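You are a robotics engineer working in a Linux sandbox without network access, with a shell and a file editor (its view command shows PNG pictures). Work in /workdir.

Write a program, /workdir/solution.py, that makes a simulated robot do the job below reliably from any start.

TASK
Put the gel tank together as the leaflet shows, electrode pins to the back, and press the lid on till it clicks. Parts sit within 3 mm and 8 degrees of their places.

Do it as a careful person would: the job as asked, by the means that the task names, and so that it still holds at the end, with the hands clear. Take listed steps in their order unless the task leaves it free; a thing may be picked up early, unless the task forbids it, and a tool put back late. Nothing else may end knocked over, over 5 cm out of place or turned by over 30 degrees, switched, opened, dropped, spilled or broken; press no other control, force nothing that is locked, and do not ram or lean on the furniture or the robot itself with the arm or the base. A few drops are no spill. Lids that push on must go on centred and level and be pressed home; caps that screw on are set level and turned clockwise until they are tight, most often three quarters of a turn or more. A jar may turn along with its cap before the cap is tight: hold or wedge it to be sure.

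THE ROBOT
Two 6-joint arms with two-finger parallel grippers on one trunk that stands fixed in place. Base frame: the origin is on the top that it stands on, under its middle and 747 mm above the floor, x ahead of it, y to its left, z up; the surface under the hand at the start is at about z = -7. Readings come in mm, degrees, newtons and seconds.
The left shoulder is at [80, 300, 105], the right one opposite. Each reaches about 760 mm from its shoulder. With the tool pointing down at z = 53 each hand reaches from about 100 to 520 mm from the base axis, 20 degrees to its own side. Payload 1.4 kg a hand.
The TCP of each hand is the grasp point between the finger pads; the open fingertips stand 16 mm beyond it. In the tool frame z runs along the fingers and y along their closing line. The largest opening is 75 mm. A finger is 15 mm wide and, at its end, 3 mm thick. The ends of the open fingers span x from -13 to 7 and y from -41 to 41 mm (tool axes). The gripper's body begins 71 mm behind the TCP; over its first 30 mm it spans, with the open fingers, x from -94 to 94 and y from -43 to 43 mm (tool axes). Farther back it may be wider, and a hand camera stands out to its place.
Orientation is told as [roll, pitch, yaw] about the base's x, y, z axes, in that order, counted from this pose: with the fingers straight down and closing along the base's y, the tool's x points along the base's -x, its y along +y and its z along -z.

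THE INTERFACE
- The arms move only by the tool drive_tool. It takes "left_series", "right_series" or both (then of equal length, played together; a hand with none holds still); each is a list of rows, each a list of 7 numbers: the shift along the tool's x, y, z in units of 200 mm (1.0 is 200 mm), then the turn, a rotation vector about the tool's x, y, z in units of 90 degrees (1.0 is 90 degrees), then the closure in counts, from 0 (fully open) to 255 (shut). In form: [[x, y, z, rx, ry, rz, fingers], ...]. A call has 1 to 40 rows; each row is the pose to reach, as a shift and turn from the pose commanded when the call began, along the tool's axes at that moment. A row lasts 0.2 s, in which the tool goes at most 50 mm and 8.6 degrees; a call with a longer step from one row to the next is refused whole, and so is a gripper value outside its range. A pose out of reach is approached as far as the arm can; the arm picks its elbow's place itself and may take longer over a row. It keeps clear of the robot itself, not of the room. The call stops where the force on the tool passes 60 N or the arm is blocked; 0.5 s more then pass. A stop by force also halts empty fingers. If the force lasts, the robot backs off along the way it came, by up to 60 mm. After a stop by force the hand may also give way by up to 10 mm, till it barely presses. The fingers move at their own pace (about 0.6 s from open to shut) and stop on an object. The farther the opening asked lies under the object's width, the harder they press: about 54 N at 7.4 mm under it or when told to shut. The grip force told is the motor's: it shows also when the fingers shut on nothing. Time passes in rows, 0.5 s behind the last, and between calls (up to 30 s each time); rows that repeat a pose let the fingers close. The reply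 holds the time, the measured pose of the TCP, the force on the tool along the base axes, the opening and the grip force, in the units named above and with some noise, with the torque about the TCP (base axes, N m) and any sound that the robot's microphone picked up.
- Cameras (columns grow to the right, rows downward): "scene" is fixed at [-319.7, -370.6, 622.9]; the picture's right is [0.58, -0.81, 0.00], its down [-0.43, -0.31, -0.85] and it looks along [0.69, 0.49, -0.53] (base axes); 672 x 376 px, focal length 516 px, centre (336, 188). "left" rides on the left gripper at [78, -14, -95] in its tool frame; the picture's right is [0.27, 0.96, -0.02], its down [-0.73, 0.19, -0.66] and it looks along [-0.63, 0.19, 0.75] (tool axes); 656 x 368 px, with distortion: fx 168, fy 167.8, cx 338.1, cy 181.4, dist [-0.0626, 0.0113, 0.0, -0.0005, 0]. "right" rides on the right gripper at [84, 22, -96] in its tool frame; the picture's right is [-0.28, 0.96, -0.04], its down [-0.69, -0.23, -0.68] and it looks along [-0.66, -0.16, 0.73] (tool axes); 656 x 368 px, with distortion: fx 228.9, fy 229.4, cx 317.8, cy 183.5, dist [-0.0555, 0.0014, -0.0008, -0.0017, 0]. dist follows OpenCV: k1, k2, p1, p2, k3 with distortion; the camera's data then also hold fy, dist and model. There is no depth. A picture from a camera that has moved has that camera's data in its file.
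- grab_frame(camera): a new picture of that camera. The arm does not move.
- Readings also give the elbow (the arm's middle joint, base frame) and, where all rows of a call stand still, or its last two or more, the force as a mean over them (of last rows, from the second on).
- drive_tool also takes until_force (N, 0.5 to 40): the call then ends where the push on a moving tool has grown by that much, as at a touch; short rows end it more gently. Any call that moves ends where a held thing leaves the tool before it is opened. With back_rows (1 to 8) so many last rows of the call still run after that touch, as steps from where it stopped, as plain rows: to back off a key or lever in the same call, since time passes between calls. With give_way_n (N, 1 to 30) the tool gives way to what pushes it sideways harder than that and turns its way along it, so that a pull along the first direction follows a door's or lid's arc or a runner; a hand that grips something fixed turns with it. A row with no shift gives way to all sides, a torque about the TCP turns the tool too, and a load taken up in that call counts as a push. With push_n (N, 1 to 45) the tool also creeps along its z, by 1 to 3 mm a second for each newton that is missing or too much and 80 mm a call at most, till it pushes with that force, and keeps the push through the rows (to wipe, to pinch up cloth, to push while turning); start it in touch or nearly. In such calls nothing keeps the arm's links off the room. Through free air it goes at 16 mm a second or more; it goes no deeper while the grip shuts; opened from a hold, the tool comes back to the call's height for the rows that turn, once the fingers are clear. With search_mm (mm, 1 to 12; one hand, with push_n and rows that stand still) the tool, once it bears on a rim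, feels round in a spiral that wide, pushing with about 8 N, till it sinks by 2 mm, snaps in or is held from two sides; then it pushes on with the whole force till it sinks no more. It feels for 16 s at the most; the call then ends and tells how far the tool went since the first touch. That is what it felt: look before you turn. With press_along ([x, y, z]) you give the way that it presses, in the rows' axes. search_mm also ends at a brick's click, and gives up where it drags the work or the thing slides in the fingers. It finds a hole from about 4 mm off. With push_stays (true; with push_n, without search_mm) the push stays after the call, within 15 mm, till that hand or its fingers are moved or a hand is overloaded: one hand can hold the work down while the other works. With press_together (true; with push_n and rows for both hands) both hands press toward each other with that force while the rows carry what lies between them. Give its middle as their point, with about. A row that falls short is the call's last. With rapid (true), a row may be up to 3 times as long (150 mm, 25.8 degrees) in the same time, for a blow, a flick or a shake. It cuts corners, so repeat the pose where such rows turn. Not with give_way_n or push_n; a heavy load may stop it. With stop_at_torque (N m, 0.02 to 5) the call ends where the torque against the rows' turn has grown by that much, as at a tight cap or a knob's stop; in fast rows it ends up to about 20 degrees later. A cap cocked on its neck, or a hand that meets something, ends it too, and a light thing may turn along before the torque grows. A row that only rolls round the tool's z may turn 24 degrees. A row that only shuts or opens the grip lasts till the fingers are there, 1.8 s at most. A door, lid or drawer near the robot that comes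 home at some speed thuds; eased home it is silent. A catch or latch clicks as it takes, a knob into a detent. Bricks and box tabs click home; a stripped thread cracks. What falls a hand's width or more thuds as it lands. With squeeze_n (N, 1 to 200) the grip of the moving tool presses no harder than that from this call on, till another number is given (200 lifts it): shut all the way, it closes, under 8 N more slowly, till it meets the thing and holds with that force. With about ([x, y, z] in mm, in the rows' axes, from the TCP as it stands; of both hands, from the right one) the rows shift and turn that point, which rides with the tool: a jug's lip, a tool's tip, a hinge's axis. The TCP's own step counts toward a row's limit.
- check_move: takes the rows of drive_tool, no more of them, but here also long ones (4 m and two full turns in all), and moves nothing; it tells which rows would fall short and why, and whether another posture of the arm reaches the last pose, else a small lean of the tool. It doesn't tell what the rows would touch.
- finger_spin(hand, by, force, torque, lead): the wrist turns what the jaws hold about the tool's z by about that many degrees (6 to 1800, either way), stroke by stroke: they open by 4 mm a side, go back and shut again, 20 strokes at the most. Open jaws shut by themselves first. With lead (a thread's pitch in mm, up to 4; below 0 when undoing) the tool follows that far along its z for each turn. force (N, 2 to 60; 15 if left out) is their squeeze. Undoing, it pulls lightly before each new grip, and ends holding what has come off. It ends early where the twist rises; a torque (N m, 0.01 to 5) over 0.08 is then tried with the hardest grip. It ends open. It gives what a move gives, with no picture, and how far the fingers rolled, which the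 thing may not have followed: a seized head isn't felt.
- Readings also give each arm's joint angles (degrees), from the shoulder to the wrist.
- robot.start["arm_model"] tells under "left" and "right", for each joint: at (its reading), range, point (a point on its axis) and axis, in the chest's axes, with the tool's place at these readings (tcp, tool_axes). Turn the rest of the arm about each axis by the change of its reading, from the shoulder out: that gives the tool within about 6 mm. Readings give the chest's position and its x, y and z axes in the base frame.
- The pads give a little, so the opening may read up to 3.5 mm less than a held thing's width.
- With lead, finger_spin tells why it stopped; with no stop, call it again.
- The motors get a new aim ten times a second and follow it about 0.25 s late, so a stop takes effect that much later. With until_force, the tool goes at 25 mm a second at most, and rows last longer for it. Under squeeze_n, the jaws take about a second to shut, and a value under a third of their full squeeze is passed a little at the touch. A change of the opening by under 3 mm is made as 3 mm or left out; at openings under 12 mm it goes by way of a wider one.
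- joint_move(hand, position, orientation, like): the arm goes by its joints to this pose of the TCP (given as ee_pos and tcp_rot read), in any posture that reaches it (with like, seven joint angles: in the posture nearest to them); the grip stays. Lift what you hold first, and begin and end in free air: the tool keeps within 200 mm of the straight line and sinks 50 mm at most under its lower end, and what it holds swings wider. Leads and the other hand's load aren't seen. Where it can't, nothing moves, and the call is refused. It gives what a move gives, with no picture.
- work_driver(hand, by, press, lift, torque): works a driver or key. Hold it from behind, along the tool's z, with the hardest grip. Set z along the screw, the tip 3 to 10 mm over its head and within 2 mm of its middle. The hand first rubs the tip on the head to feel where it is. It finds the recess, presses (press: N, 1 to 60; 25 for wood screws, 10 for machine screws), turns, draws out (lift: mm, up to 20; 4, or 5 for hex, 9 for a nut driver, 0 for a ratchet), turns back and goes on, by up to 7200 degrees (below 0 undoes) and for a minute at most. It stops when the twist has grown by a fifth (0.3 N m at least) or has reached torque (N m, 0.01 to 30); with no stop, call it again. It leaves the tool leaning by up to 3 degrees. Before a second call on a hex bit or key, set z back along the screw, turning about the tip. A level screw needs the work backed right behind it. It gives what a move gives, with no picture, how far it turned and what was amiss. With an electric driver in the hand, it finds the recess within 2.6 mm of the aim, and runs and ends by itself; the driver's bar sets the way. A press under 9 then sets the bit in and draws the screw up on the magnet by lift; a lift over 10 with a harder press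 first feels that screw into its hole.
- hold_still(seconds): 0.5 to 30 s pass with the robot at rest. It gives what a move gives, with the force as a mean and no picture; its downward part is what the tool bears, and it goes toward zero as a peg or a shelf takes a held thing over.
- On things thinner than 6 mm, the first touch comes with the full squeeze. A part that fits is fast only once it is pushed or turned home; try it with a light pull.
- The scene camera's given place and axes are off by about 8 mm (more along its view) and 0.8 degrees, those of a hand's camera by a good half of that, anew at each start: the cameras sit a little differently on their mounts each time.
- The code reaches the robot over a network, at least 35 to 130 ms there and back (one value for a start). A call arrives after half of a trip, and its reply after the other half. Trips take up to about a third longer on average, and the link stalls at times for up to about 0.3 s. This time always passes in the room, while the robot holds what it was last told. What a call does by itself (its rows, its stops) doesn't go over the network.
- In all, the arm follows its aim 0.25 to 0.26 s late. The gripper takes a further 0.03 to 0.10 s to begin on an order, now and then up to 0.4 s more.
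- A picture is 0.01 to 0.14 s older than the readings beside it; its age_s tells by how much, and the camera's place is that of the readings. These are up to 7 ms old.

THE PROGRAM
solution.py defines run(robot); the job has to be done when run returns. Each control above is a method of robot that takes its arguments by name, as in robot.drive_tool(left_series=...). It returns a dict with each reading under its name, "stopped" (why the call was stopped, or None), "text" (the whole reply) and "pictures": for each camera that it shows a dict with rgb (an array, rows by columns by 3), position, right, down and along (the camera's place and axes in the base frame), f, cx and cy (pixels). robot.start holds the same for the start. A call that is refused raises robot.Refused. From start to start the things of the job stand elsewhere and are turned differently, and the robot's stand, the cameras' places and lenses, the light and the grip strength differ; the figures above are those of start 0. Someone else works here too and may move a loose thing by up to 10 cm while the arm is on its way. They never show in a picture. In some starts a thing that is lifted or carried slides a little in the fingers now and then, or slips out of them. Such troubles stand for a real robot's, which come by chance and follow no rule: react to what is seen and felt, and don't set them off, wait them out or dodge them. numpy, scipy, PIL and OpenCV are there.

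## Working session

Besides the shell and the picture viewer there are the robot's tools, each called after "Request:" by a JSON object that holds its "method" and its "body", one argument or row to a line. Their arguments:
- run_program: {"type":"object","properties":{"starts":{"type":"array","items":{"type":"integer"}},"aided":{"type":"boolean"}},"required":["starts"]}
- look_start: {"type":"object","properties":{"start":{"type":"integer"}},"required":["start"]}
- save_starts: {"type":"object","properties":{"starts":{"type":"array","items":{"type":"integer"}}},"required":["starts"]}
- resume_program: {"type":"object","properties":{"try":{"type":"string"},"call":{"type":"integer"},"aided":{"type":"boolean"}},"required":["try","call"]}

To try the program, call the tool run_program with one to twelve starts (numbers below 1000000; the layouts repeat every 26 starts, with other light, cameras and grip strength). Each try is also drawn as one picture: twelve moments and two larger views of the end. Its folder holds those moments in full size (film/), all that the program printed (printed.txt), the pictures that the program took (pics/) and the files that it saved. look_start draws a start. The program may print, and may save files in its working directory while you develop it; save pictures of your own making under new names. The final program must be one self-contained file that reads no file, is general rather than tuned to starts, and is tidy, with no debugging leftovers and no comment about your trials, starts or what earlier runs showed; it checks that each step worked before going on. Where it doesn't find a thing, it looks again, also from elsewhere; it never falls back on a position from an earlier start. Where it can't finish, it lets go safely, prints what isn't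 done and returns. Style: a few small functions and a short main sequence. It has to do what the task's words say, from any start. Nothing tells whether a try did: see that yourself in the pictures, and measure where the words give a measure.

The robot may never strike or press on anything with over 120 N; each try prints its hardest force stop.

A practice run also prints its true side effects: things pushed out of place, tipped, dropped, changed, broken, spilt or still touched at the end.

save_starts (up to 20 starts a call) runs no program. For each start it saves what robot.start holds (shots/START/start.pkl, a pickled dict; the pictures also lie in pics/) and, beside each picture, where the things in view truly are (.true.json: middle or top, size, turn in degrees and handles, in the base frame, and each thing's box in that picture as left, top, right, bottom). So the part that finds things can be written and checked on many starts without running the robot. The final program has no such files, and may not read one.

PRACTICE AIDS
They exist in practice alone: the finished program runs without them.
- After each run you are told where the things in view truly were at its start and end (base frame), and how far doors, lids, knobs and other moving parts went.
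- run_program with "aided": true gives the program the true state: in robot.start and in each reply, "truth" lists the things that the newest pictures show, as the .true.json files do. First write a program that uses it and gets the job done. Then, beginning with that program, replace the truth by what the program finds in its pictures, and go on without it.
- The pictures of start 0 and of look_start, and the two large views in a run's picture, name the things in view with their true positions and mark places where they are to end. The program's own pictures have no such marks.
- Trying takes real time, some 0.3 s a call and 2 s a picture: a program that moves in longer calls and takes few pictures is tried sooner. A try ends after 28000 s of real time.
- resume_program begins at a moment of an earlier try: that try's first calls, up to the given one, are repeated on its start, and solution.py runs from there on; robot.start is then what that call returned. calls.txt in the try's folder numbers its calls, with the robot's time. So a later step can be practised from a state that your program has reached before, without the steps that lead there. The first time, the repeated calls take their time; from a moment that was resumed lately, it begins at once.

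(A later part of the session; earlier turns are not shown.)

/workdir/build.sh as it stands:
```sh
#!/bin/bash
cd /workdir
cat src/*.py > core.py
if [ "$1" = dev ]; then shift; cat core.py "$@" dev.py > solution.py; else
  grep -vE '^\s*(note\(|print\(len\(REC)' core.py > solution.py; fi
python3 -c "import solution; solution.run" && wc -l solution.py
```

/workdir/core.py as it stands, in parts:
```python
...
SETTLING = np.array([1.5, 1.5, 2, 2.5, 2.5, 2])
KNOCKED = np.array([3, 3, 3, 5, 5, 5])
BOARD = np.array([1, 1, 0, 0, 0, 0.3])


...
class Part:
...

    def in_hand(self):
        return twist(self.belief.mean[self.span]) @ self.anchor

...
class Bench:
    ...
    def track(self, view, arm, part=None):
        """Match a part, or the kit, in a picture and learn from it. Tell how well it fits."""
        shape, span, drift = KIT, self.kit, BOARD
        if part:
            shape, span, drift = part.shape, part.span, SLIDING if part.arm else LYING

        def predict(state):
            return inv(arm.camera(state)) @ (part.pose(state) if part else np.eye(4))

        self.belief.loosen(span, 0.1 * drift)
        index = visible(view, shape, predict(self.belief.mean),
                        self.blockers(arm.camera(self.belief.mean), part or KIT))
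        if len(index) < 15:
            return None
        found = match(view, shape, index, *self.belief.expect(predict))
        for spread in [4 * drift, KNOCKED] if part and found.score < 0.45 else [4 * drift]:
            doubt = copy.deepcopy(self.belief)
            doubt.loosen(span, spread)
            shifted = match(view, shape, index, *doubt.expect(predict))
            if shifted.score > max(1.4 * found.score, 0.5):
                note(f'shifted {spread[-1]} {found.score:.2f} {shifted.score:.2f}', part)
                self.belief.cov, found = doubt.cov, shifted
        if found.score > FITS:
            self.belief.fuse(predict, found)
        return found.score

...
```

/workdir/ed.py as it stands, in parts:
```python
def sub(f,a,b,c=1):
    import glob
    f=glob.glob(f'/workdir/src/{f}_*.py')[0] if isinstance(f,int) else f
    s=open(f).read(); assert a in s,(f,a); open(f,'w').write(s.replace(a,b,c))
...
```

```bash
cd /workdir && cat src/1_*.py src/3_*.py
```

```text
"""Put the gel tank together: electrodes, tray, gates, combs, lid.

Every picture of a hand camera is matched, edge by edge, against models of the kit. A Kalman
filter turns the matches into the places of the parts and the errors of both arms. All poses are
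in the kit's frame and at its nominal size: origin on the board under the tank's middle, x to
the right, y to the back, z up; lengths in mm, angles in degrees.
"""
import contextlib
import copy
import functools
import itertools
from collections import namedtuple

import cv2
import numpy as np
from numpy.linalg import inv, norm
from scipy.linalg import block_diag
from scipy.spatial.transform import Rotation

RANDOM = np.random.default_rng(0)
BOTH = (-1, 1)
WIDEST, FINGERTIP = 75, 16


class Trouble(Exception):
    """A step did not work out."""


# ---------------------------------------------------------------- poses

def twist(vector):
    """Poses from shifts and rotation vectors, six numbers each."""
    vector = np.asarray(vector, float)
    poses = np.tile(np.eye(4), vector.shape[:-1] + (1, 1))
    turns = Rotation.from_rotvec(np.radians(vector[..., 3:]).reshape(-1, 3)).as_matrix()
    poses[..., :3, :3] = turns.reshape(vector.shape[:-1] + (3, 3))
    poses[..., :3, 3] = vector[..., :3]
    return poses


def untwist(poses):
    turns = Rotation.from_matrix(poses[..., :3, :3].reshape(-1, 3, 3)).as_rotvec(degrees=True)
    return np.concatenate([poses[..., :3, 3], turns.reshape(poses.shape[:-2] + (3,))], -1)


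def pose(x=0, y=0, z=0, rx=0, ry=0, rz=0):
    return twist(np.stack(np.broadcast_arrays(x, y, z, rx, ry, rz), -1))


def pointing(x, y, z, heading, lean):
    """A tool that points down and leans toward its heading, with its camera behind."""
    return pose(x, y, z, rz=heading) @ pose(ry=180 - np.asarray(lean))


def turned(poses, vectors):
    return vectors @ np.swapaxes(poses[..., :3, :3], -1, -2)


def moved(poses, points):
    return turned(poses, points) + poses[..., None, :3, 3]


def apart(one, other):
    """How far two poses differ, counting a degree as a millimetre."""
    return norm(untwist(inv(one) @ other), axis=-1)


def tilt(poses):
    """The angle between a pose's z axis and the vertical."""
    return np.degrees(np.arccos(np.minimum(abs(poses[..., 2, 2]), 1)))


def levelled(where):
    """The pose with its steepest axis stood upright, if it is nearly so."""
    axis = where[:3, abs(where[2, :3]).argmax()]
    about, turn = pose(*where[:3, 3]), np.degrees(np.cross(axis * np.sign(axis[2]), [0, 0, 1]))
    return about @ pose(0, 0, 0, *turn) @ inv(about) @ where if norm(turn) < 14 else where


def unit(vectors):
    return vectors / (norm(vectors, axis=-1, keepdims=True) + 1e-9)


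def ramp(value, zero, one):
    return np.clip((value - zero) / (one - zero), 0, 1)


def grid(*axes):
    return [mesh.ravel() for mesh in np.meshgrid(*axes, indexing="ij")]


# ---------------------------------------------------------------- shapes

def rectangle(x0, x1, y0, y1, z):
    return [(x0, y0, z), (x1, y0, z), (x1, y1, z), (x0, y1, z)]


def box(half_x, half_y, bottom, top, x=0, y=0):
    """A list of one solid. A solid is convex and given by its two level faces."""
    return [[rectangle(x - half_x, x + half_x, y - half_y, y + half_y, z) for z in (bottom, top)]]


def post(radius, bottom, top, x, y):
    turns = np.radians(np.arange(0, 360, 30))
    return [[[(x + radius * np.cos(a), y + radius * np.sin(a), z) for a in turns]
             for z in (bottom, top)]]


def fence(half_x, half_y, wall, bottom, top, x=0, y=0):
    """Four walls round an opening of the given size."""
    return [solid for side in BOTH for solid in
            box(wall / 2, half_y + wall, bottom, top, x + side * (half_x + wall / 2), y)
            + box(half_x, wall / 2, bottom, top, x, y + side * (half_y + wall / 2))]


def notched_walls(half_x, notches, x=0, y=0):
    """The two walls of the tray or of a rack."""
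    ends = [-half_x] + [notch + side * 3.6 for notch in notches for side in BOTH] + [half_x]
    teeth = [solid for side in BOTH for a, b in zip(ends[::2], ends[1::2])
             for solid in box((b - a) / 2, 1.9, 18, 26, x + (a + b) / 2, y + side * 26)]
    return teeth + box(half_x, 1.9, 0, 18, x, y - 26) + box(half_x, 1.9, 0, 18, x, y + 26)


def faces(solid):
    """The outward planes of a solid: its sides, then its two level faces."""
    first, second = np.array(solid, float)
    sides = unit(np.cross(np.roll(first, -1, 0) - first, second - first))
    normals = np.vstack([sides, [[0, 0, 1]] * 2])
    anchors = np.vstack([first, first[0], second[0]])
    normals *= np.sign((normals * (anchors - np.mean(solid, (0, 1)))).sum(1))[:, None]
    return np.c_[normals, -(normals * anchors).sum(1)]


def edge_points(solid):
    """Points along a solid's edges, each with the edge's direction and its two faces' normals."""
    first, second = np.array(solid, float)
    normals, count = faces(solid)[:, :3], len(first)
    for i, j in zip(range(count), np.roll(range(count), -1)):
        edges = (first[i], first[j], -2), (second[i], second[j], -1), (first[j], second[j], j)
        for a, b, k in edges:
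            steps = int(np.clip(norm(b - a) / 2.2, 1, 120))
            for share in (np.arange(steps) + 0.501) / steps:
                yield a + share * (b - a), unit(b - a), normals[i], normals[k]


class Shape:
    """A rigid thing of convex solids: opaque ones, and unseen ones that only take up room.
    Paint lists points that show a known colour; rounded edges appear inset by the bevel."""

    def __init__(self, opaque, unseen=(), paint=(), bevel=0.25):
        solids = [*opaque, *unseen]
        planes = [faces(solid) for solid in solids]
        self.planes = np.array([np.resize(p, (max(map(len, planes)), 4)) for p in planes])
        self.opaque, self.bevel = self.planes[:len(opaque)], bevel
        self.paint = [(colour, np.array(points, float)) for colour, points in paint]
        rows = [np.array(list(edge_points(solid))) for solid in solids]
        self.skin, self.corners = np.concatenate(rows)[:, 0], [np.vstack(solid) for solid in solids]
        points, along, one, other = np.concatenate(rows[:len(opaque)]).transpose(1, 0, 2)
        keep = 1 == sum(self.distance(points + 0.05 * (a * one + b * other), self.opaque) < 0
                        for a in BOTH for b in BOTH)
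        self.along, self.normals = along[keep], np.stack([one[keep], other[keep]])
        self.sharp = (one * other).sum(1)[keep] < 0.7
        self.points = points[keep] - bevel * self.sharp[:, None] * self.normals.sum(0)

    def distance(self, points, planes=None):
        """About how far each point lies outside the solids; negative inside."""
        planes = self.planes if planes is None else planes
        return (np.inner(points, planes[..., :3]) + planes[..., 3]).max(-1).min(-1)

    def hides(self, points, eye, margin):
        """Which lines of sight pass through the opaque solids, grown by the margin."""
        near, far = (np.inner(p, self.opaque[..., :3]) + self.opaque[..., 3] - margin
                     for p in (points, eye))
        cut = near / (near - far + 1e-12)
        enter = np.where(near > 0, np.where(far > 0, 2, cut), 0).max(-1)
        leave = np.where((far > 0) & (near <= 0), cut, 1).min(-1)
        return (enter < leave).any(-1)

    def facing(self, eye, index=slice(None)):
        """For each edge point, how many of its two faces look toward the eye."""
        normals = self.normals[:, index]
        return (np.inner(eye, normals) > (normals * self.points[index]).sum(-1)).sum(-2)

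    def shows(self, eye, index=slice(None)):
        facing = self.facing(eye, index)
        return (facing == 1) | ((facing == 2) & self.sharp[index])


def gap(one, one_pose, other, other_pose):
    """The least distance between two shapes."""
    between = inv(one_pose) @ other_pose
    return min(one.distance(moved(between, other.skin)).min(),
               other.distance(moved(inv(between), one.skin)).min())


@functools.cache
def hand_shape(opening):
    """The gripper in its tool frame: wedge-shaped fingers, body, heel, wrist and camera."""
    sections = [(-7.6, 8.4, 1.8, 11.4), (-27, 10, 5.9, -16.8), (-55, 11.4, 21.6, -58),
                (-60, 11.4, 21.6, -66)]
    fingers, tips = [], []
    for side in BOTH:
        levels = [rectangle(far, near, side * opening / 2, side * (opening / 2 + thick), z)
                  for far, near, thick, z in sections]
        fingers += zip(levels, levels[1:])
        tips += box(7, 1.5, 4, FINGERTIP - 1.5, 0, side * (opening / 2 + 1.5))
    body, heel = box(46, max(50, opening / 2 + 23), -110, -66, -34), box(17, 30, -110, -71, -97)
    wrist, camera = box(75, 70, -270, -110, -44), box(27, 45, -135, -78, 88)
    return Shape(fingers + body, unseen=tips + heel + wrist + camera, bevel=0)


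# ---------------------------------------------------------------- the kit

TABLE, FLOOR, PLATFORM, RIM, TANK_TOP, PIN_TOP = -8, 8.3, 26, 30, 68, 85
SLOT_X, GATE_NOTCHES, COMB_NOTCHES = 92, (-52, 52), (-26, 0, 26)
GATE_RACK, COMB_RACK = (34, (-18, 18), 175, -60), (48.5, (-33, 0, 33), -270, -30)
HOLDERS = [(175, 85), (-175, -85)]
RACK_NOTCHES = [(x + notch, y) for _, row, x, y in (GATE_RACK, COMB_RACK) for notch in row]
GATE_HANGS, COMB_HANGS = 4.5, 5.5
LEAFLET = pose(y=172, z=TABLE, rx=62)


def kit_shape():
    """The board with its racks and the tank; the table and the leaflet's room are kept clear."""
    solids = box(340, 155, TABLE, 0) + notched_walls(*GATE_RACK) + notched_walls(*COMB_RACK)
    solids += box(68, 47.5, FLOOR, PLATFORM) + fence(61.2, 29.2, 3, PLATFORM, RIM)
    for side, holder in zip(BOTH, HOLDERS):
        solids += fence(6.1, 28.6, 3.8, 0, 11.8, *holder)
        solids += fence(6.1, 28.6, 3.8, FLOOR, RIM, side * SLOT_X)
        for end in BOTH:
            solids += box(3.2, 13.2, 0, 7, side * 123.7, end * 46.3)
            solids += box(13.2, 3.2, 0, 7, side * 113.7, end * 56.3)
    leaflet = [rectangle(-240, 300, 170, 400, TABLE), rectangle(-240, 300, 323, 400, 280)]
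    tank = box(120, 52.5, 0, FLOOR) + fence(115, 47.5, 5, 0, TANK_TOP)
    return Shape(solids, unseen=tank + box(900, 500, -60, TABLE) + [leaflet], bevel=0)


def electrode_shape(colour):
    return Shape(box(5.5, 28, 0, 56) + post(1.9, 56, 76, 0, 18),
                 paint=[(colour, [(0, y, z) for y in (-20, 0, 20) for z in (20, 35, 50)]),
                        ("warm", [(0, 18, z) for z in (63, 66, 69, 72)])])


KIT = kit_shape()
TRAY = Shape(box(60, 27.9, 0, 4.5) + notched_walls(60, sorted(GATE_NOTCHES + COMB_NOTCHES)),
             paint=[("white", [(x, y, z) for x in (-52, -20, 20, 52)
                               for y, z in ((-26, 14), (0, 4), (26, 14))])], bevel=0)
GATE = Shape(box(3, 32, 13.7, 33.7) + box(3, 22.7, 0, 13.7), bevel=0.18)
COMB = Shape(box(3, 32, 12.5, 32.5), unseen=box(1, 21, 0, 12.5),
             paint=[("warm", [(0, y, z) for y in (-27, -10, 10, 27) for z in (24, 31)]
                     + [(0, y, 6) for y in (-16, -8, 8, 16)])], bevel=0.05)
LID = Shape(box(27.5, 7.3, 12.7, 32.8) + post(9.1, 12.7, 27, -SLOT_X, 18)
            + post(9.1, 12.7, 27, SLOT_X, 18),
            unseen=box(120, 52.5, 7.7, 12.7) + fence(111, 44, 3, 0, 7.7),
            paint=[("blue", [(x, 0, z) for x in (-20, 0, 20) for z in (17, 27)]),
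                   ("red", [(SLOT_X + x, 18 + y, 20) for x in (-4, 4) for y in (-4, 4)]),
                   ("black", [(x - SLOT_X, 18 + y, 20) for x in (-4, 4) for y in (-4, 4)])])


# ---------------------------------------------------------------- arms

SHOULDER, UPPER_ARM, FOREARM, WRIST, TCP = (20, 0, 105), 264, 252.2, 74, (44, 0, 166)
JOINT_LOW, JOINT_HIGH = np.array([[-110, -40, 22, -70, -80, -114], [110, 110, 150, 99.5, 80, 114]])
JOINT_USUAL = np.array([0, 25, 65, 90, 0, 0])
PLAY = np.array([0.8, 0.8, 0.6, 0.15, 0.15, 0.15])
FRICTION = np.array([0.18, 0.3, 0.3, 0.25, 0.25, 0.25])
SAFE_HEIGHT = PIN_TOP + 14


def forward(joints):
    """The tool's pose over the arm's foot."""
    swing, shoulder, elbow, pitch, side, roll = np.moveaxis(joints, -1, 0)
    return (pose(rz=swing) @ pose(*SHOULDER, ry=shoulder) @ pose(z=UPPER_ARM, ry=elbow)
            @ pose(z=FOREARM, ry=pitch) @ pose(z=WRIST, rx=side) @ pose(rz=roll) @ pose(*TCP))


def backward(tools):
    """The joints for tool poses over the arm's foot; the elbow is straight where out of reach."""
    x, y, z = np.moveaxis(tools[..., :3, 3] - tools[..., :3, :3] @ TCP, -1, 0)
    swing = np.arctan2(y, x)
    turn = pose(rz=-np.degrees(swing)) @ tools
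    down = np.arctan2(turn[..., 0, 2], turn[..., 2, 2]) % (2 * np.pi)
    out = np.hypot(x, y) - SHOULDER[0] - WRIST * np.sin(down)
    up = z - SHOULDER[2] - WRIST * np.cos(down)
    stretch = (out ** 2 + up ** 2 - UPPER_ARM ** 2 - FOREARM ** 2) / (2 * UPPER_ARM * FOREARM)
    elbow = np.arccos(np.clip(stretch, -1, 1))
    shoulder = np.arctan2(out, up) - np.arctan2(FOREARM * np.sin(elbow),
                                                UPPER_ARM + FOREARM * np.cos(elbow))
    side = -np.arcsin(np.clip(turn[..., 1, 2], -1, 1))
    roll = np.arctan2(turn[..., 1, 0], turn[..., 1, 1])
    return np.degrees(np.stack([swing, shoulder, elbow, down - shoulder - elbow, side, roll], -1))


def between(start, end, step):
    """Poses from start to end that are at most a step, or 8 degrees, apart."""
    change = untwist(inv(start) @ end)
    count = int(max(norm(change[:3]) / step, norm(change[3:]) / 8)) + 1
    return list(start @ twist(np.outer(np.arange(1, count + 1) / count, change)))


class Arm:
    """One arm with its camera. Its readings are corrected by the errors learnt from pictures."""

    def __init__(self, bench, name, side):
        self.bench, self.robot, self.belief = bench, bench.robot, bench.belief
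        self.name, self.side, self.held, self.sag = name, side, None, 0
        self.foot = pose(*self.robot.start["arm_model"][name]["point"][0][:2])
        self.stand = self.belief.add([3, 3, 3, 0.8, 0.8, 0.1])
        self.offsets = self.belief.add([1.5, 2, 2, 2.5, 2, 2.5])
        self.gains = self.belief.add([0.003, 0.01, 0.01, 0.01, 0.01, 0.003])
        self.bracket = self.belief.add([3, 3, 5, 0.3, 0.3, 0.4])
        self.play = self.belief.add(PLAY)
        self.read(self.robot.start)
        self.command, self.closure = self.foot @ forward(self.joints), 0
        picture = self.robot.start["pictures"][name]
        axes = np.array([picture[axis] for axis in ("right", "down", "along")]).T
        camera = pose(*picture["position"], *Rotation.from_matrix(axes).as_rotvec(degrees=True))
        self.mount = inv(self.command) @ camera

    def read(self, reply):
        roll, pitch, yaw = reply[self.name + "_tcp_rot"]
        tool = pose(*reply[self.name + "_ee_pos"], rz=yaw) @ pose(ry=pitch) @ pose(rx=roll)
        self.joints = backward(inv(self.foot) @ tool @ pose(ry=180))
        self.opening = reply[self.name + "_opening"]

    def tool(self, state=None, joints=None, then=np.eye(4)):
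        """Where the tool, or a frame that rides on it, truly is."""
        state = self.belief.mean if state is None else state
        joints = self.joints if joints is None else joints
        joints = joints + state[..., self.offsets] + state[..., self.gains] * (joints - JOINT_USUAL)
        tool = (inv(self.bench.kit_pose(state)) @ self.foot @ twist(state[..., self.stand])
                @ forward(joints) @ twist(state[..., self.play]) @ then)
        tool[..., :3, 3] /= self.bench.size(state)[..., None]
        return tool

    def base(self):
        return (inv(self.bench.kit_pose(self.belief.mean)) @ self.foot)[:2, 3] / self.bench.size()

    def lens(self, state):
        return self.mount @ twist(state[..., self.bracket])

    def camera(self, state):
        return self.tool(state, then=self.lens(state))

    def aim(self):
        """Where the last command should have brought the tool."""
        return self.tool(joints=backward(inv(self.foot) @ self.command) - self.sag)

    def solve(self, tools):
        """The joint readings that put the tool at these poses."""
        state, tools = self.belief.mean, np.array(tools)
        tools[..., :3, 3] *= self.bench.size()
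        joints = backward(inv(self.foot @ twist(state[self.stand])) @ self.bench.kit_pose(state)
                          @ tools @ inv(twist(state[self.play])))
        return JOINT_USUAL + (joints - state[self.offsets] - JOINT_USUAL) / (1 + state[self.gains])

    def slack(self, tools, among=slice(None)):
        """How many degrees the tightest joint has left at these poses."""
        joints = self.solve(tools)
        return np.minimum(joints - JOINT_LOW, JOINT_HIGH - joints)[..., among].min(-1)

    def send(self, commands, step=45):
        """Drive through poses given as the robot reads them; stop where the robot stops."""
        rows = [row for start, end in zip([self.command, *commands], commands)
                for row in between(start, end, step)]
        for first in range(0, len(rows), 40):
            chunk = np.array(rows[first:first + 40])
            series = untwist(inv(self.command) @ chunk) / [200, 200, 200, 90, 90, 90]
            before = forward(self.joints)
            reply = self.robot.drive_tool(
                **{self.name + "_series": [row + [self.closure] for row in series.tolist()]})
            for arm in self.bench.arms:
                arm.read(reply)
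            self.bench.clicked |= any(word in str(reply.get("heard")) for word in ("snap", "click"))
            keep = np.exp(-(apart(before, forward(self.joints)) + 8) / 80)
            self.belief.loosen(self.play, PLAY * np.sqrt(1 - keep ** 2), keep)
            self.command, reached = chunk[-1], self.foot @ forward(self.joints)
            short = "out of reach" in reply["text"] and apart(self.command, reached) > 4
            if reply["stopped"] or short:
                self.command = reached
                return dict(reply, stopped=reply["stopped"] or "out of reach")
        return reply

    def drive(self, tools, step=45):
        joints = np.clip(self.solve(tools) + self.sag, JOINT_LOW - 2.5, JOINT_HIGH + 2.5)
        return self.send(self.foot @ forward(joints), step)

    def move(self, tools, step=45):
        """Drive through free air."""
        stopped = self.drive(tools, step)["stopped"]
        if stopped:
            raise Trouble(f"the {self.name} arm was stopped: {stopped}")

    def set_jaws(self, opening):
        self.closure = float(np.clip(255 * (1 - opening / WIDEST), 0, 255))
        self.send([self.command] * 4)

    def grips(self, width):
        return -3.5 < self.opening - width * self.bench.size() < 4

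    def eased(self, tool):
        """The pose, leaning away from the arm's foot as little as brings it within reach."""
        swing = self.solve(tool)[0] - untwist(self.bench.kit_pose(self.belief.mean))[5]
        hinge = pose(*tool[:3, 3], rz=swing)
        leans = np.arange(50)
        leaning = hinge @ pose(ry=-leans) @ inv(hinge) @ tool
        return leaning[np.argmax(np.minimum(self.slack(leaning, slice(1, 4)), 0) - leans / 20)]

    def rise(self, tool):
        """The way from a pose straight up till hand and load are clear of everything."""
        skin = hand_shape(WIDEST).skin
        if self.held:
            skin = np.vstack([skin, moved(self.held.in_hand(), self.held.shape.skin)])
        path = [self.eased(tool)]
        while len(path) < 20:
            lacking = SAFE_HEIGHT - moved(path[-1], skin)[:, 2].min()
            if lacking < 1:
                break
            tool = pose(z=min(lacking, 20)) @ tool
            path.append(self.eased(tool))
        return path

    def travel(self, goal):
        """Go up, across and down to a pose."""
        up, down = self.rise(self.aim()), self.rise(goal)[::-1]
        first, last = self.solve([up[-1], down[0]])
        count = int(norm((last - first) * [1.6, 1, 1, 0.5, 1, 1]) / 7) + 2
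        across = [self.rise(tool)[-1] for tool in self.tool(joints=np.linspace(first, last, count))]
        self.move(up[1:] + across[1:-1] + down + down[-1:])

    def lower(self, goal, step=20):
        """Go down to a pose from above it."""
        path = [tool for tool in self.rise(goal)[:0:-1] if tool[2, 3] < self.aim()[2, 3]]
        self.move(path + [self.eased(goal)] * 2, step)

    def creep(self, goal, step=3):
        """Go slowly to a pose nearby, each joint led by as much as its friction holds it back."""
        first, last = self.solve([self.aim(), goal])
        lead = FRICTION * np.clip((last - first) / 0.6, -1, 1)
        self.move(self.tool(joints=np.array([first + lead, last + lead, last + lead, last])), step)

    def steady(self, goal):
        """Ease to a pose nearby with a fading tremble, which frees the joints of their friction."""
        joints = np.linspace(*self.solve([self.aim(), goal]), 6)[np.minimum(range(1, 14), 5)]
        tremble = np.linspace(4, 0, 13) * np.resize(BOTH, 13)
        self.move(self.tool(joints=joints + np.outer(tremble, FRICTION * [1, 1, -1, 1, 1, 1])))

    def hover(self, goal):
        """Come to rest at a pose in free air, and learn how far the joints sag there."""
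        self.steady(goal)
        self.sag = np.clip(self.sag + 0.75 * (self.solve(goal) - self.joints), -1.5, 1.5)

    def park(self):
        home = self.tool(joints=np.array([self.side * 30, -28, 98, 94, 0, 0]))
        if apart(self.tool(), home) > 20:
            self.travel(home)

    def take_over(self):
        for arm in self.bench.arms:
            if arm is not self:
                arm.park()
```

```bash
cd /workdir && cat src/5_*.py src/6_*.py
```

```text
# ---------------------------------------------------------------- finding things

OVERVIEWS = [(270, 150, 30), (290, 130, 60), (270, 210, 5), (250, 60, 20), (240, 110, 0)]
SEARCH_REACH = 115
UPRIGHT = [pose()]
FALLEN = [*pose(ry=range(-90, 91, 15)), *pose(rx=(-90, -40, -20, 20, 40, 90))]


def calibrate_bracket(bench, arm, views):
    """Learn how the camera sits from the outline of the open fingers, which all views share."""
    view = View(dict(views[0].picture, rgb=np.mean([each.rgb for each in views], 0)))
    hand, eye = hand_shape(WIDEST), arm.mount[:3, 3]
    index = visible(view, hand, inv(arm.mount))
    index = index[(hand.facing(eye, index) == 1) & (hand.points[index, 2] > -56)]
    outward = unit(np.cross(hand.along[index], hand.points[index] - eye))
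    outward *= np.sign((outward * hand.normals[:, index].sum(0)).sum(1))[:, None]
    tries = inv(arm.mount @ pose(*grid(range(-10, 11), range(-10, 11), range(-16, 17, 2))))
    light = np.log(view.rgb.mean(2) + 15)
    inner, outer = (light[view.cells(moved(tries, hand.points[index] + side * outward))[:2]]
                    for side in BOTH)
    best = tries[np.tanh(3 * (outer - inner)).mean(1).argmax()]
    found = match(view, hand, index, best, np.diag([1, 1, 1, 0.1, 0.1, 0.1]))
    bench.belief.fuse(lambda state: inv(arm.lens(state)), found)
    return found.score


def find_kit(bench, arm, view):
    """Search a picture for the kit, trying each red patch as the tank's red slot."""
    belief, best = bench.belief, None
    view.cover(hand_shape(WIDEST), inv(arm.lens(belief.mean)))
    cameras = arm.camera(RANDOM.multivariate_normal(belief.mean, belief.cov, 2500, method="eigh"))
    rays = np.stack(grid(*[np.arange(-2, 2, 0.01)] * 2, 1), 1)
    slot = pose(SLOT_X, 0, RIM - 7)

    def score(slots):
        total, count = edge_score(view, KIT, slots @ inv(slot), 400)
        return total / (count + 60)

    for patch in blobs(vivid_colours(view.rgb)["red"] * view.free > 0.5, 4):
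        ray = rays[norm(view.project(rays) - patch.mean(0), axis=1).argmin()]
        sight, guesses = cameras[:, :3, :3] @ ray, cameras.copy()
        guesses[:, :3, 3] = slot[:3, 3] + sight * (cameras - slot)[:, 2, 3:] / sight[:, 2:]
        slots = inv(guesses) @ slot
        slots = climb(slots[np.argsort(-score(slots))[:16]], score, [3, 3, 4, 2, 2, 2], 8)
        for placed in slots[:3] @ inv(slot):
            index = visible(view, KIT, placed)
            if len(index) > 250:
                found = match(view, KIT, index, placed, np.diag([4, 4, 9, 1, 1, 1]))
                best = found if best is None or found.score > best.score else best
    if best is None or best.score < 0.42:
        return False
    belief.fuse(lambda state: inv(arm.camera(state)), best)
    return True


def get_bearings(bench, arm):
    """Look down from high up to calibrate the camera and find the kit."""
    def overview(x, y, heading):
        arm.send([pointing(x, arm.side * y, 185, -arm.side * heading, 15)] * 2)
        return bench.snap(arm)

    calibrate_bracket(bench, arm, [overview(*place) for place in OVERVIEWS[2::-1]])
    if not any(find_kit(bench, arm, overview(*place)) for place in OVERVIEWS):
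        raise Trouble("the tank was not found")
    arm.park()


def viewpoint(bench, arm, target, turn):
    """A free pose that looks at a spot on the bench, turned about so far from the arm's line."""
    x, y = target - arm.base()
    heading, lean, back = grid(range(-90, 91, 10), range(0, 61, 5), range(110, 400, 20))
    tools = pointing(*target, 10, np.degrees(np.arctan2(y, x)) + heading, lean) @ pose(z=-back)
    hand, cost = hand_shape(WIDEST), abs(heading - turn) + abs(lean - 15) + back / 2
    lowest = moved(tools, hand.skin[::9])[..., 2].min(1)
    usable = (arm.slack(tools) > 2) & (lowest > SAFE_HEIGHT + 5)
    return next((tool for tool in tools[usable][np.argsort(cost[usable])]
                 if bench.room(hand, bench.hand(tool)) > 10), None)


def photograph(bench, target, turns):
    """Views of a spot from several sides, by the nearer arm."""
    arm, views = min(bench.arms, key=lambda arm: norm(target - arm.base())), []
    arm.take_over()
    for turn in turns:
        tool = viewpoint(bench, arm, target, turn)
        if tool is not None:
            arm.travel(tool)
            views.append(bench.look(arm))
            discount(bench, views[-1])
    return views


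def discount(bench, view):
    """Mark the edges in a view that the leaflet and the things already found explain."""
    points = [moved(LEAFLET, np.stack(grid(range(-240, 300, 3), range(-15, 300, 3), 0), 1))]
    points += [moved(where, shape.points[visible(view, shape, inv(view.pose) @ where)])
               for shape, where in bench.things()]
    view.known[view.cells(moved(inv(view.pose), np.vstack(points)))[:2]] = 1


def likeness(views, shape, poses, count):
    """A quick measure of how well a shape fits the views at each pose."""
    edges = [edge_score(view, shape, inv(view.pose) @ poses, count) for view in views]
    (total, seen), paints = np.sum(edges, 0), paint_scores(views, shape, poses)
    return total / (seen + 0.5 * count) + (0.5 * np.mean(paints, 0) if paints else 0)


def confirm(bench, part, views, where, spread):
    """Fit a part in one view after the other. Return its pose and how well it fits them all."""
    cov, total, count = np.diag(np.square(spread)), 0, 20
    for view in sorted(views, key=lambda view: norm(view.pose[:3, 3] - where[:3, 3])):
        expected = inv(view.pose) @ where
        index = visible(view, part.shape, expected, bench.blockers(view.pose, part)[2:])
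        if len(index) >= 15:
            found = match(view, part.shape, index, expected, cov)
            where, cov = view.pose @ found.pose, inv(inv(cov) + found.weight) + 0.05 * np.eye(6)
            total, count = total + found.score * len(index), count + len(index)
    return where, total / count


def distinct(poses, scores, count):
    """The best poses, leaving out those close to a better one."""
    poses, chosen = poses[np.argsort(-scores)[:3000]], []
    while len(poses) and len(chosen) < count:
        chosen.append(poses[0])
        poses = poses[norm((poses - poses[0])[:, :3] * [25, 25, 25, 1], axis=(1, 2)) > 8]
    return np.array(chosen)


def relief(bench, but, corner):
    """A map of the height of everything on the bench, from a corner on and a millimetre a pixel."""
    heights = np.zeros((600, 600), np.float32)
    solids = [moved(where, solid) for shape, where in bench.things(but) for solid in shape.corners]
    for solid in sorted(solids, key=lambda solid: solid[:, 2].max()):
        outline = cv2.convexHull(np.int32(solid[:, :2] - corner))
        cv2.fillConvexPoly(heights, outline, solid[:, 2].max())
    return heights


def sweep(bench, part, views, stances, middle):
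    """The likeliest poses of a part that lies round a spot, on the board or on other things."""
    shape, heights = part.shape, relief(bench, part, middle - 300)
    steps = np.arange(-SEARCH_REACH, SEARCH_REACH, 3.5)
    poses, scores = [], []
    for stance, turn in itertools.product(stances, range(0, 360 // len(part.turns), 6)):
        lying = pose(*RANDOM.uniform(-2, 2, 2), rz=turn) @ stance @ pose(*-shape.points.mean(0))
        x, y = grid(steps, steps)
        skin = moved(lying, shape.skin[::1 + len(shape.skin) // 200])
        under = heights[np.int32(300 + y[:, None] + skin[:, 1]),
                        np.int32(300 + x[:, None] + skin[:, 0])]
        low, high = -skin[:, 2].min(), (under - skin[:, 2]).max(1)
        spots = np.vstack([pose(x, y, low), pose(x, y, high)[abs(high - low) > 3]])
        tries = pose(*middle) @ spots @ lying
        if shape.paint:
            tries = tries[np.argsort(-sum(paint_scores(views, shape, tries)))[:600]]
        fit = likeness(views, shape, tries, 48)
        best = np.argsort(-fit)[:100]
        poses.append(tries[best])
        scores.append(fit[best])
    return distinct(np.concatenate(poses), np.concatenate(scores), 20 + 4 * len(stances))


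def search(bench, part, views, stances, middle):
    """Look for a part round a spot, in any of the stances and at any turn; None if not there."""
    shape, centre = part.shape, part.shape.points.mean(0)

    def is_vacant(where):
        return all(other.distance(moved(inv(placed) @ where, centre[None])) > 1
                   for other, placed in bench.things(part))

    rocking = 3 if stances is FALLEN or np.ptp(shape.skin[:, 0]) > 100 else 0.7
    spread = [2, 2, rocking, rocking, rocking, 2.5]
    poses = climb(sweep(bench, part, views, stances, middle),
                  lambda tries: likeness(views, shape, tries, 150), spread)
    poses = [where for where in distinct(poses, -np.arange(len(poses)), 100) if is_vacant(where)]
    homes = [home for home in part.homes if norm(home[:2, 3] - middle) < SEARCH_REACH]
    sightings = []
    for where in homes + poses[:3 + len(stances)]:
        where, fit = confirm(bench, part, views, where, spread)
        paints = paint_scores(views, shape, where) or [1]
        if fit > 0.45 and min(paints) > 0.4 and is_vacant(where):
            note(f"sighting {part.name} {fit:.2f} room {bench.room(shape, where, part):.1f} {untwist(where)}")
            sightings.append((fit + 2 * likeness(views, shape, where[None], 150)[0], where))
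    return max(sightings, key=lambda sighting: sighting[0], default=(0, None))[1]


def locate(bench, parts, spots, stances=UPRIGHT):
    """Find the parts, first at the given spots, then all over the bench. Return the last views."""
    others = sorted(itertools.product((-330, -150, 0, 150, 330), (-90, 90)),
                    key=lambda other: norm(np.subtract(other, spots[0])))
    for spot in np.array([*spots, *others]):
        views = photograph(bench, spot, (-60, 0, 60))
        for part in parts:
            if part.anchor is None and views:
                part.lay(search(bench, part, views, stances, spot))
        if all(part.anchor is not None for part in parts):
            return views
    raise Trouble(f"the {parts[0].name} was not found")


def hue_of(rgb):
    return (cv2.cvtColor(np.float32(rgb), cv2.COLOR_RGB2HSV)[..., 0] + 30) % 360 - 30


def comb_hue(comb, views):
    points = moved(comb.pose(), COMB.paint[0][1][:8])
    cells = [view.cells(moved(inv(view.pose), points)) for view in views]
    colours = [view.rgb[row, column][seen] for view, (row, column, seen) in zip(views, cells)]
    return np.median(hue_of(np.vstack(colours)[None]))


def printed_combs(view):
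    """Where on the leaflet an orange, a yellow and a green stroke stand side by side."""
    up, x = np.mgrid[30:130, -260:20]
    row, column, seen = view.cells(moved(inv(view.pose) @ LEAFLET, np.stack([x, up, 0 * x], -1)))
    sheet = view.rgb[row, column]
    sheet = np.float32(200 * sheet / np.percentile(sheet, 75, (0, 1)))
    vivid, hue = seen & (vivid_colours(sheet)["warm"] > 0.9), hue_of(sheet)
    strokes = [[patch.mean(0) for patch in blobs(vivid & (low < hue) & (hue < high), 8)
                if 70 < len(patch) < 700] for low, high in ((0, 34), (36, 70), (85, 165))]
    return [np.array(three)[:, 0] for three in itertools.product(*strokes)
            if (np.ptp(three, axis=0) < (50, 18)).all()]


def read_comb_order(bench):
    """The combs' colours from left to right on the leaflet: 0 is orange, 1 yellow, 2 green."""
    for spot, turn in itertools.product(((-130, 200), (-170, 230), (-90, 170)), (60, 0, -60)):
        for view in photograph(bench, np.array(spot), [turn]):
            orders = {tuple(np.argsort(places)) for places in printed_combs(view)}
            if len(orders) == 1:
                return orders.pop()
    raise Trouble("the leaflet could not be read")


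def survey(bench):
    """Find the kit and all its parts, and sort the combs as the leaflet shows them."""
    for arm in bench.arms:
        arm.send([pose(z=45) @ arm.command @ pose(ry=-8)])
    for arm in bench.arms:
        get_bearings(bench, arm)
    locate(bench, [bench.lid], [(320, 20)])
    locate(bench, bench.electrodes, HOLDERS)
    locate(bench, [bench.tray], [(-300, 110)])
    views = locate(bench, bench.combs, [COMB_RACK[2:]])
    by_hue = sorted(bench.combs, key=lambda comb: comb_hue(comb, views))
    bench.combs = [by_hue[colour] for colour in read_comb_order(bench)]
    locate(bench, bench.gates, [GATE_RACK[2:]])


# ---------------------------------------------------------------- planning

Leg = namedtuple("Leg", "arm grasp goal")


def strain(arm, part, spots, grips):
    """How awkward each grip of a part is at each spot. It is infinite where out of reach, and
    where heel, wrist or camera would meet the board or the robot."""
    tools = spots[:, None] @ np.array([grasp.pose for grasp in grips])
    slack = np.minimum(arm.slack(tools), arm.slack(pose(z=part.depth + 4) @ tools))
    topples = (part.shape is GATE) & (spots[:, 2, 3:] == 0)
    cost = (tilt(tools) / 30) ** 2 + 3 * np.exp(-abs(slack) / 4) + 5 * topples
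    bulk = np.insert(np.vstack(hand_shape(WIDEST).corners[-3:]), 3, 1, axis=1).T
    ahead = arm.bench.kit_pose(arm.belief.mean)[0] @ tools @ bulk
    usable = (slack > 0) & ((tools[..., 2, :] @ bulk).min(-1) > 2) & (ahead.min(-1) > 85)
    return np.where(usable, cost + [1.5 + grasp.cost / 2 for grasp in grips], np.inf)


def jaw_opening(bench, part, tool, width, least=1.5):
    """How wide the jaws may stand round a part without touching anything else, if at all."""
    def room(opening):
        return bench.room(hand_shape(opening), bench.hand(tool), part)

    *openings, shut = (round(min(width * bench.size() + spare, WIDEST)) for spare in (18, 12, 7, 0))
    if room(shut) < least - 0.5:
        return None
    return next((opening for opening, margin in zip(openings, (4, 3, least))
                 if room(opening) > margin), None)


def rests(part):
    """Places where a part can wait for another grip: upright, on the side that it lies on, or in
    a rack, which rights a fallen gate or comb even if it comes in aslant."""
    x, y, turn = grid(range(-270, 271, 60), (-110, 40, 110), range(0, 360, 15))
    spots, up = pose(x, y, rz=turn), part.pose()[2, :3]
    side = pose(0, 0, 0, *np.cross(90 * np.trunc(up / abs(up).max()), [0, 0, 1]))
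    skin = moved(side, part.shape.skin)
    fallen = spots @ pose(*-skin[:, :2].mean(0), -skin[:, 2].min()) @ side if tilt(side) else []
    racked = [notch @ pose(z=17, rz=turn) @ pose(ry=slant) @ pose(z=-17) for notch in part.racks
              for turn in part.turns for slant in ((0, -13, 13) if tilt(side) else [0])]
    return np.array([*racked, *([] if part.shape is COMB else spots), *fallen])


def is_free(bench, part, spot):
    """Whether a part can be set down at a resting place without touching anything."""
    notches = [notch for notch in part.racks if norm((notch - spot)[:3, 3]) < 5]
    return all(bench.room(part.shape, pose(z=3) @ where, part) > 0
               for where in notches or pose(*grid((-5, 5), (-5, 5))) @ spot)


def cheapest_route(costs, goals):
    """Up to four carries, each as (from, to, grip), that lead from spot 0 to one of the goals."""
    ahead = [np.where(np.isin(np.arange(len(costs)), goals), 0, np.inf)]
    for _ in range(4):
        ahead.append(np.minimum(ahead[-1], (costs + (costs + ahead[-1][:, None]).min(0)).min(1)))
    if np.isinf(ahead.pop()[0]):
        return []
    route, here = [], 0
    while here not in goals:
        totals = costs[here] + costs + ahead.pop()[:, None]
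        there, grip = np.unravel_index(totals.argmin(), costs.shape)
        route.append((here, there, grip))
        here = there
    return route


def plan(bench, part, seat, least=1.5):
    """The legs of the easiest way to a seat, with regrips where one grip won't do. The fingers
    keep the least distance from other things, and graze them only if there is no other way."""
    seats = seat @ pose(rz=part.turns)
    spots = np.array([levelled(part.pose()), *seats, *rests(part)])
    grips = list(itertools.product(bench.arms, part.grasps))
    costs = np.hstack([strain(arm, part, spots, part.grasps) for arm in bench.arms])
    if part.arm:
        grips.append((part.arm, Grasp(inv(part.in_hand()), part.width, 0)))
        costs = np.hstack([costs, strain(part.arm, part, spots, grips[-1][1:])])
        costs[0, :-1], costs[0, -1] = np.inf, 1

    @functools.cache
    def is_open(spot):
        return spot <= len(seats) or is_free(bench, part, spots[spot])

    @functools.cache
    def is_clear(spot, grip):
        tool, width, _ = grips[grip][1]
        return (part.arm and not spot) or jaw_opening(bench, part, spots[spot] @ tool, width, least)

    while route := cheapest_route(costs, range(1, 1 + len(seats))):
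        blocked = [(spot, grip) for *ends, grip in route for spot in ends
                   if not (is_open(spot) and is_clear(spot, grip))]
        if not blocked:
            return [Leg(*grips[grip], spots[there]) for _, there, grip in route]
        for spot, grip in blocked:
            costs[spot, grip if is_open(spot) else slice(None)] = np.inf
    if least > 0:
        return plan(bench, part, seat, -least)
    raise Trouble(f"no grip brings the {part.name} to its place")
```

```bash
cd /workdir && mkdir -p keep/src031 && cp src/* keep/src031/ && cat ed.py && cat ev.py | head -60 && cat nt.sh sm.sh && grep -n "shifted\|TROUBLE" runs/031_start115/notes.txt | cut -c1-220 | head -30
```

```text
def sub(f,a,b,c=1):
    import glob
    f=glob.glob(f'/workdir/src/{f}_*.py')[0] if isinstance(f,int) else f
    s=open(f).read(); assert a in s,(f,a); open(f,'w').write(s.replace(a,b,c))
def cut(f,a,b,new):
    import glob
    f=glob.glob(f'/workdir/src/{f}_*.py')[0] if isinstance(f,int) else f
    s=open(f).read(); i=s.index(a); j=s.index(b,i+1) if b else len(s); open(f,'w').write(s[:i]+new+s[j:])
"""event replay: old control flow, CURRENT vision"""
import sys,os
from rp import *
def events(run):
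    f=f'v/{run}.ev.pkl'
    if not os.path.exists(f):
        src=open(f'runs/{run}/solution.py').read().split('\nimport pickle as _pickle')[0]
        g={'note':lambda *a,**k:None,'print':lambda *a:None,'REC':type('R',(),{'log':[]}),'__name__':'x'}; exec(src,g); R=Replay(run); out=[]; B=[]
        look,hold,lay,init,sur=g['Bench'].look,g['Part'].hold,g['Part'].lay,g['Bench'].__init__,g['survey']
        def i2(b,r): init(b,r); B.append(b)
        def l2(b,arm,*parts):
            v=look(b,arm,*parts); out.append((R.i,'look',b.arms.index(arm),[b.parts.index(p) for p in parts],[(p.score,p.pose(),p.belief.mean[p.span].copy()) for p in parts])); return v
        def h2(p,arm,grasp): hold(p,arm,grasp); out.append((R.i,'hold',B[0].parts.index(p),B[0].arms.index(arm),tuple(grasp)))
        def y2(p,w,*a): lay(p,w,*a); out.append((R.i,'lay',B[0].parts.index(p),w))
        def s2(b): sur(b); out.clear()
        g['Bench'].look,g['Part'].hold,g['Part'].lay,g['Bench'].__init__,g['survey']=l2,h2,y2,i2,s2
        try: g['run'](R)
        except (End,g['Trouble']) as e: print('end:',e,R.i)
        pickle.dump(out,open(f,'wb'))
    return pickle.load(open(f,'rb'))
def play(run):
    E=events(run); R=Replay(run); core.note=lambda t,p=None,*a:print('   *',R.i,t,p and p.name); b=Bench(R); survey(b)
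    for i,kind,*a in E:
        while R.i<i-(kind=='look'):
            n,kw,r=R.log[R.i]; R.i+=1
            if n!='drive_tool': continue
            arm=b.arms['right_series' in kw]; before=forward(arm.joints)
            for x in b.arms: x.read(r)
            keep=np.exp(-(norm(untwist(inv(before)@forward(arm.joints)))+8)/80); b.belief.loosen(arm.play,PLAY*np.sqrt(1-keep**2),keep)
        if kind=='hold': b.parts[a[0]].hold(b.arms[a[1]],Grasp(*a[2]))
        if kind=='lay': b.parts[a[0]].lay(a[1])
        if kind=='look':
            ps=[b.parts[k] for k in a[1]]; v=b.look(b.arms[a[0]],*ps)
            for p,old in zip(ps,a[2]): yield R.i,b,v,p,old
if __name__=='__main__':
    np.set_printoptions(precision=1,floatmode='fixed')
    for i,b,v,p,old in play(sys.argv[1]):
        if i>int(sys.argv[3]): break
        if i>=int(sys.argv[2]): print(i,p.name[:5],'H' if p.arm else '-','%.2f>%.2f'%(old[0] or 0,p.score or 0),untwist(p.pose()),'d',(p.pose()-old[1])[:3,3],p.belief.mean[p.span] if p.arm else '')
#!/bin/bash
awk -v a=$2 -v b=$3 '$1+0>=a && $1+0<=b && $1 ~ /^[0-9]+$/' runs/$1/notes.txt | sed -E 's/(red|black) electrode/\1/; s/ +/ /g; s/\[ /[/g; s/array//g; s/np.float64//g; s/0{6,}1//g' | cut -c1-${4:-170}
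#!/bin/bash
# summary of a run number
for d in runs/$1_*; do echo "== ${d#runs/} $(tail -n +1 $d/printed.txt | grep -v '^real' | tr '\n' ';' | cut -c1-${2:-300})"; done; python3 hs.py $1
90:181 shifted 5 0.44 0.64 gate sc 0.42 at [135.2 -47.8   0.4   0.4   0.4  -1.1] op 4.7 F [-0.5 -0.6  0.3] hand [0.0 0.0 0.0 0.0 0.0 0.0]
96:190 TROUBLE the gate is not where it was gate sc 0.36 at [-52.7  -0.2  56.4  -0.2   0.0   0.5] op 4.7 F [-0.3  1.0 -0.5] hand [-2.5 -1.9  0.5  2.3 -1.0  4.6]
100:200 TROUBLE the gate is not where it was gate sc 0.37 at [-50.5   0.2  56.9  -0.2  -0.0   0.2] op 4.7 F [ 0.6  0.6 -0.4] hand [-2.8 -2.0  1.2  2.2 -0.7  4.7]
120:234 shifted 6.0 0.40 0.57 gate sc 0.53 at [ 148.5  -60.4   10.9  -19.6    6.4 -174.2] op 24.5 F [-1.2 -0.8 -0.4]
124:244 TROUBLE DROP gate gate sc 0.64 at [ 254.0   94.4   54.2   22.9   13.2 -118.1] op 0.0 F [ 0.3  0.5 -0.5] hand [ 0.2 -0.1  0.1  0.3  0.2  0.2]
243:420 TROUBLE the gate did not go in gate sc 0.81 at [152.2 -58.7  13.0  -0.1 -10.3   0.2] op 58.0 F [ 0.4 -0.2  2.0] hand [-0.9  0.2 -0.8 -0.2  1.0 -0.4]
244:424 TROUBLE no grip brings the gate to its place gate sc 0.81 at [150.7 -61.5  98.0  -0.9  -9.9   0.3] op 58.0 F [-2.6 -0.2 -2.8] hand [-0.9  0.2 -0.8 -0.2  1.0 -0.4]
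277:492 shifted 6.0 0.56 0.80 gate sc 0.67 at [192.5 -60.3   3.9  -0.1   0.8   0.1] op 23.9 F [0.7 0.5 1.1]
301:542 shifted 0.4 0.55 0.79 comb sc 0.58 at [24.6  0.4 58.3 -0.5  0.2  0.1] op 4.7 F [ 2.6 -3.3  2.4] hand [-0.0  0.1  0.0  0.1  0.2  0.2]
```

```bash
cd /workdir && python3 - <<'E'
from ed import *
sub(4,"KNOCKED = np.array([3, 3, 3, 5, 5, 5])\n","KNOCKED = np.array([3, 3, 3, 5, 5, 5])\nSLIPPED = np.array([3, 0.3, 3, 0.7, 5, 0.7])\n")
sub(4,"""    def in_hand(self):
""","""    def leeway(self):
        \"\"\"How far a mishap may have moved the part; pinched by its faces, it can only slide.\"\"\"
        return SLIPPED if self.arm and self.width < 20 else KNOCKED

    def in_hand(self):
""")
sub(4,"[4 * drift, KNOCKED] if","[4 * drift, part.leeway()] if")
E
./build.sh dev ex11.py; awk 'length>100' core.py | grep -v "note(" ; timeout 500 python3 ev.py 031_start115 172 202 2>&1 | tail -20
```

```text
1557 solution.py
Traceback (most recent call last):
  File "/workdir/ev.py", line 37, in <module>
    for i,b,v,p,old in play(sys.argv[1]):
                       ~~~~^^^^^^^^^^^^^
  File "/workdir/ev.py", line 22, in play
    E=events(run); R=Replay(run); core.note=lambda t,p=None,*a:print('   *',R.i,t,p and p.name); b=Bench(R); survey(b)
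  File "/workdir/ev.py", line 17, in events
    try: g['run'](R)
         ~~~~~~~~^^^
  File "<string>", line 1486, in run
  File "<string>", line 1412, in fit
  File "<string>", line 1510, in shuffle_in
NameError: name 'bench' is not defined. Did you mean: 'Bench'?
```

```bash
cd /workdir && sed -i "s/except (End,g\['Trouble'\]) as e/except (End,NameError,g['Trouble']) as e/" ev.py && timeout 570 python3 ev.py 031_start115 172 202 2>&1 | tail -20
```

```text
   * 60 sighting gate 0.67 room 0.5 [137.3 -47.7   0.5   0.1   0.1  -0.2] None
   * 60 sighting gate 0.67 room 0.2 [137.4 -47.9   0.4  -0.2   0.6 179.9] None
   * 60 sighting gate 0.59 room -0.8 [191.3 -59.4   4.1   0.8   3.1  -0.1] None
   * 60 sighting gate 0.49 room -1.6 [ 192.3  -51.4    3.7   -1.7   -0.1 -179.8] None
   * 60 sighting gate 0.60 room 0.0 [192.3 -60.0   4.4   0.0   1.2   0.2] None
   * 60 sighting gate 0.56 room -0.5 [ 192.7  -59.7    3.9   -1.2    0.3 -179.9] None
   * 60 sighting gate 0.49 room -1.2 [192.2 -51.8   3.8   0.4   1.3   0.1] None
   * 60 sighting gate 0.60 room -0.6 [191.8 -59.9   3.9  -0.2   2.2   0.1] None
   * 60 sighting gate 0.47 room -1.4 [ 191.7  -65.9    3.8   -3.5   -2.5 -179.7] None
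172 gate - 0.63>0.63 [138.4 -47.7   0.5   0.3  -1.4  -1.3] d [0.0 0.0 0.0] 
176 gate - 0.53>0.53 [138.2 -47.7   0.4   0.3  -1.4  -1.2] d [-0.0  0.0  0.0] 
179 gate - 0.42>0.42 [138.2 -47.6   0.3   0.4  -1.3  -1.2] d [0.0 0.0 0.0] 
181 gate H 0.64>0.44 [135.1 -47.8   1.4  -0.1   0.5  -1.5] d [-2.6 -1.4 -0.8] [-0.9  0.1 -0.6  0.1  0.5  0.4]
184 gate H 0.55>0.51 [135.9 -47.7  96.1   0.6   0.0  -1.8] d [-2.3 -1.1 -0.0] [-1.3 -0.0 -0.7  0.4 -0.6  0.5]
186 gate H 0.58>0.62 [-50.5  -0.6  98.0  -0.3  -0.2   4.5] d [-2.1 -0.9  0.3] [-1.5 -0.0 -0.8  0.5 -1.1  0.5]
188 gate H 0.41>0.50 [-53.3  -1.2  63.3  -0.2   0.0   4.5] d [-2.1 -1.0  0.6] [-1.5 -0.1 -0.8  0.5 -1.4  0.6]
190 gate H 0.36>0.43 [-54.9  -1.6  57.4   0.2  -0.2   4.9] d [-2.2 -1.4  1.0] [-1.6 -0.1 -0.8  0.4 -1.4  0.6]
196 gate H 0.58>0.60 [-54.9  -1.5  96.9   0.2  -0.3   4.9] d [-2.2 -1.4  1.1] [-1.6 -0.1 -0.7  0.4 -1.5  0.6]
198 gate H 0.41>0.44 [-54.4  -1.8  61.7   0.3  -0.1   4.8] d [-2.2 -1.5  1.3] [-1.7 -0.1 -0.7  0.4 -1.5  0.6]
200 gate H 0.37>0.37 [-52.7  -1.4  58.3   0.6  -0.4   4.6] d [-2.2 -1.6  1.4] [-1.6 -0.1 -0.7  0.4 -1.5  0.6]
```

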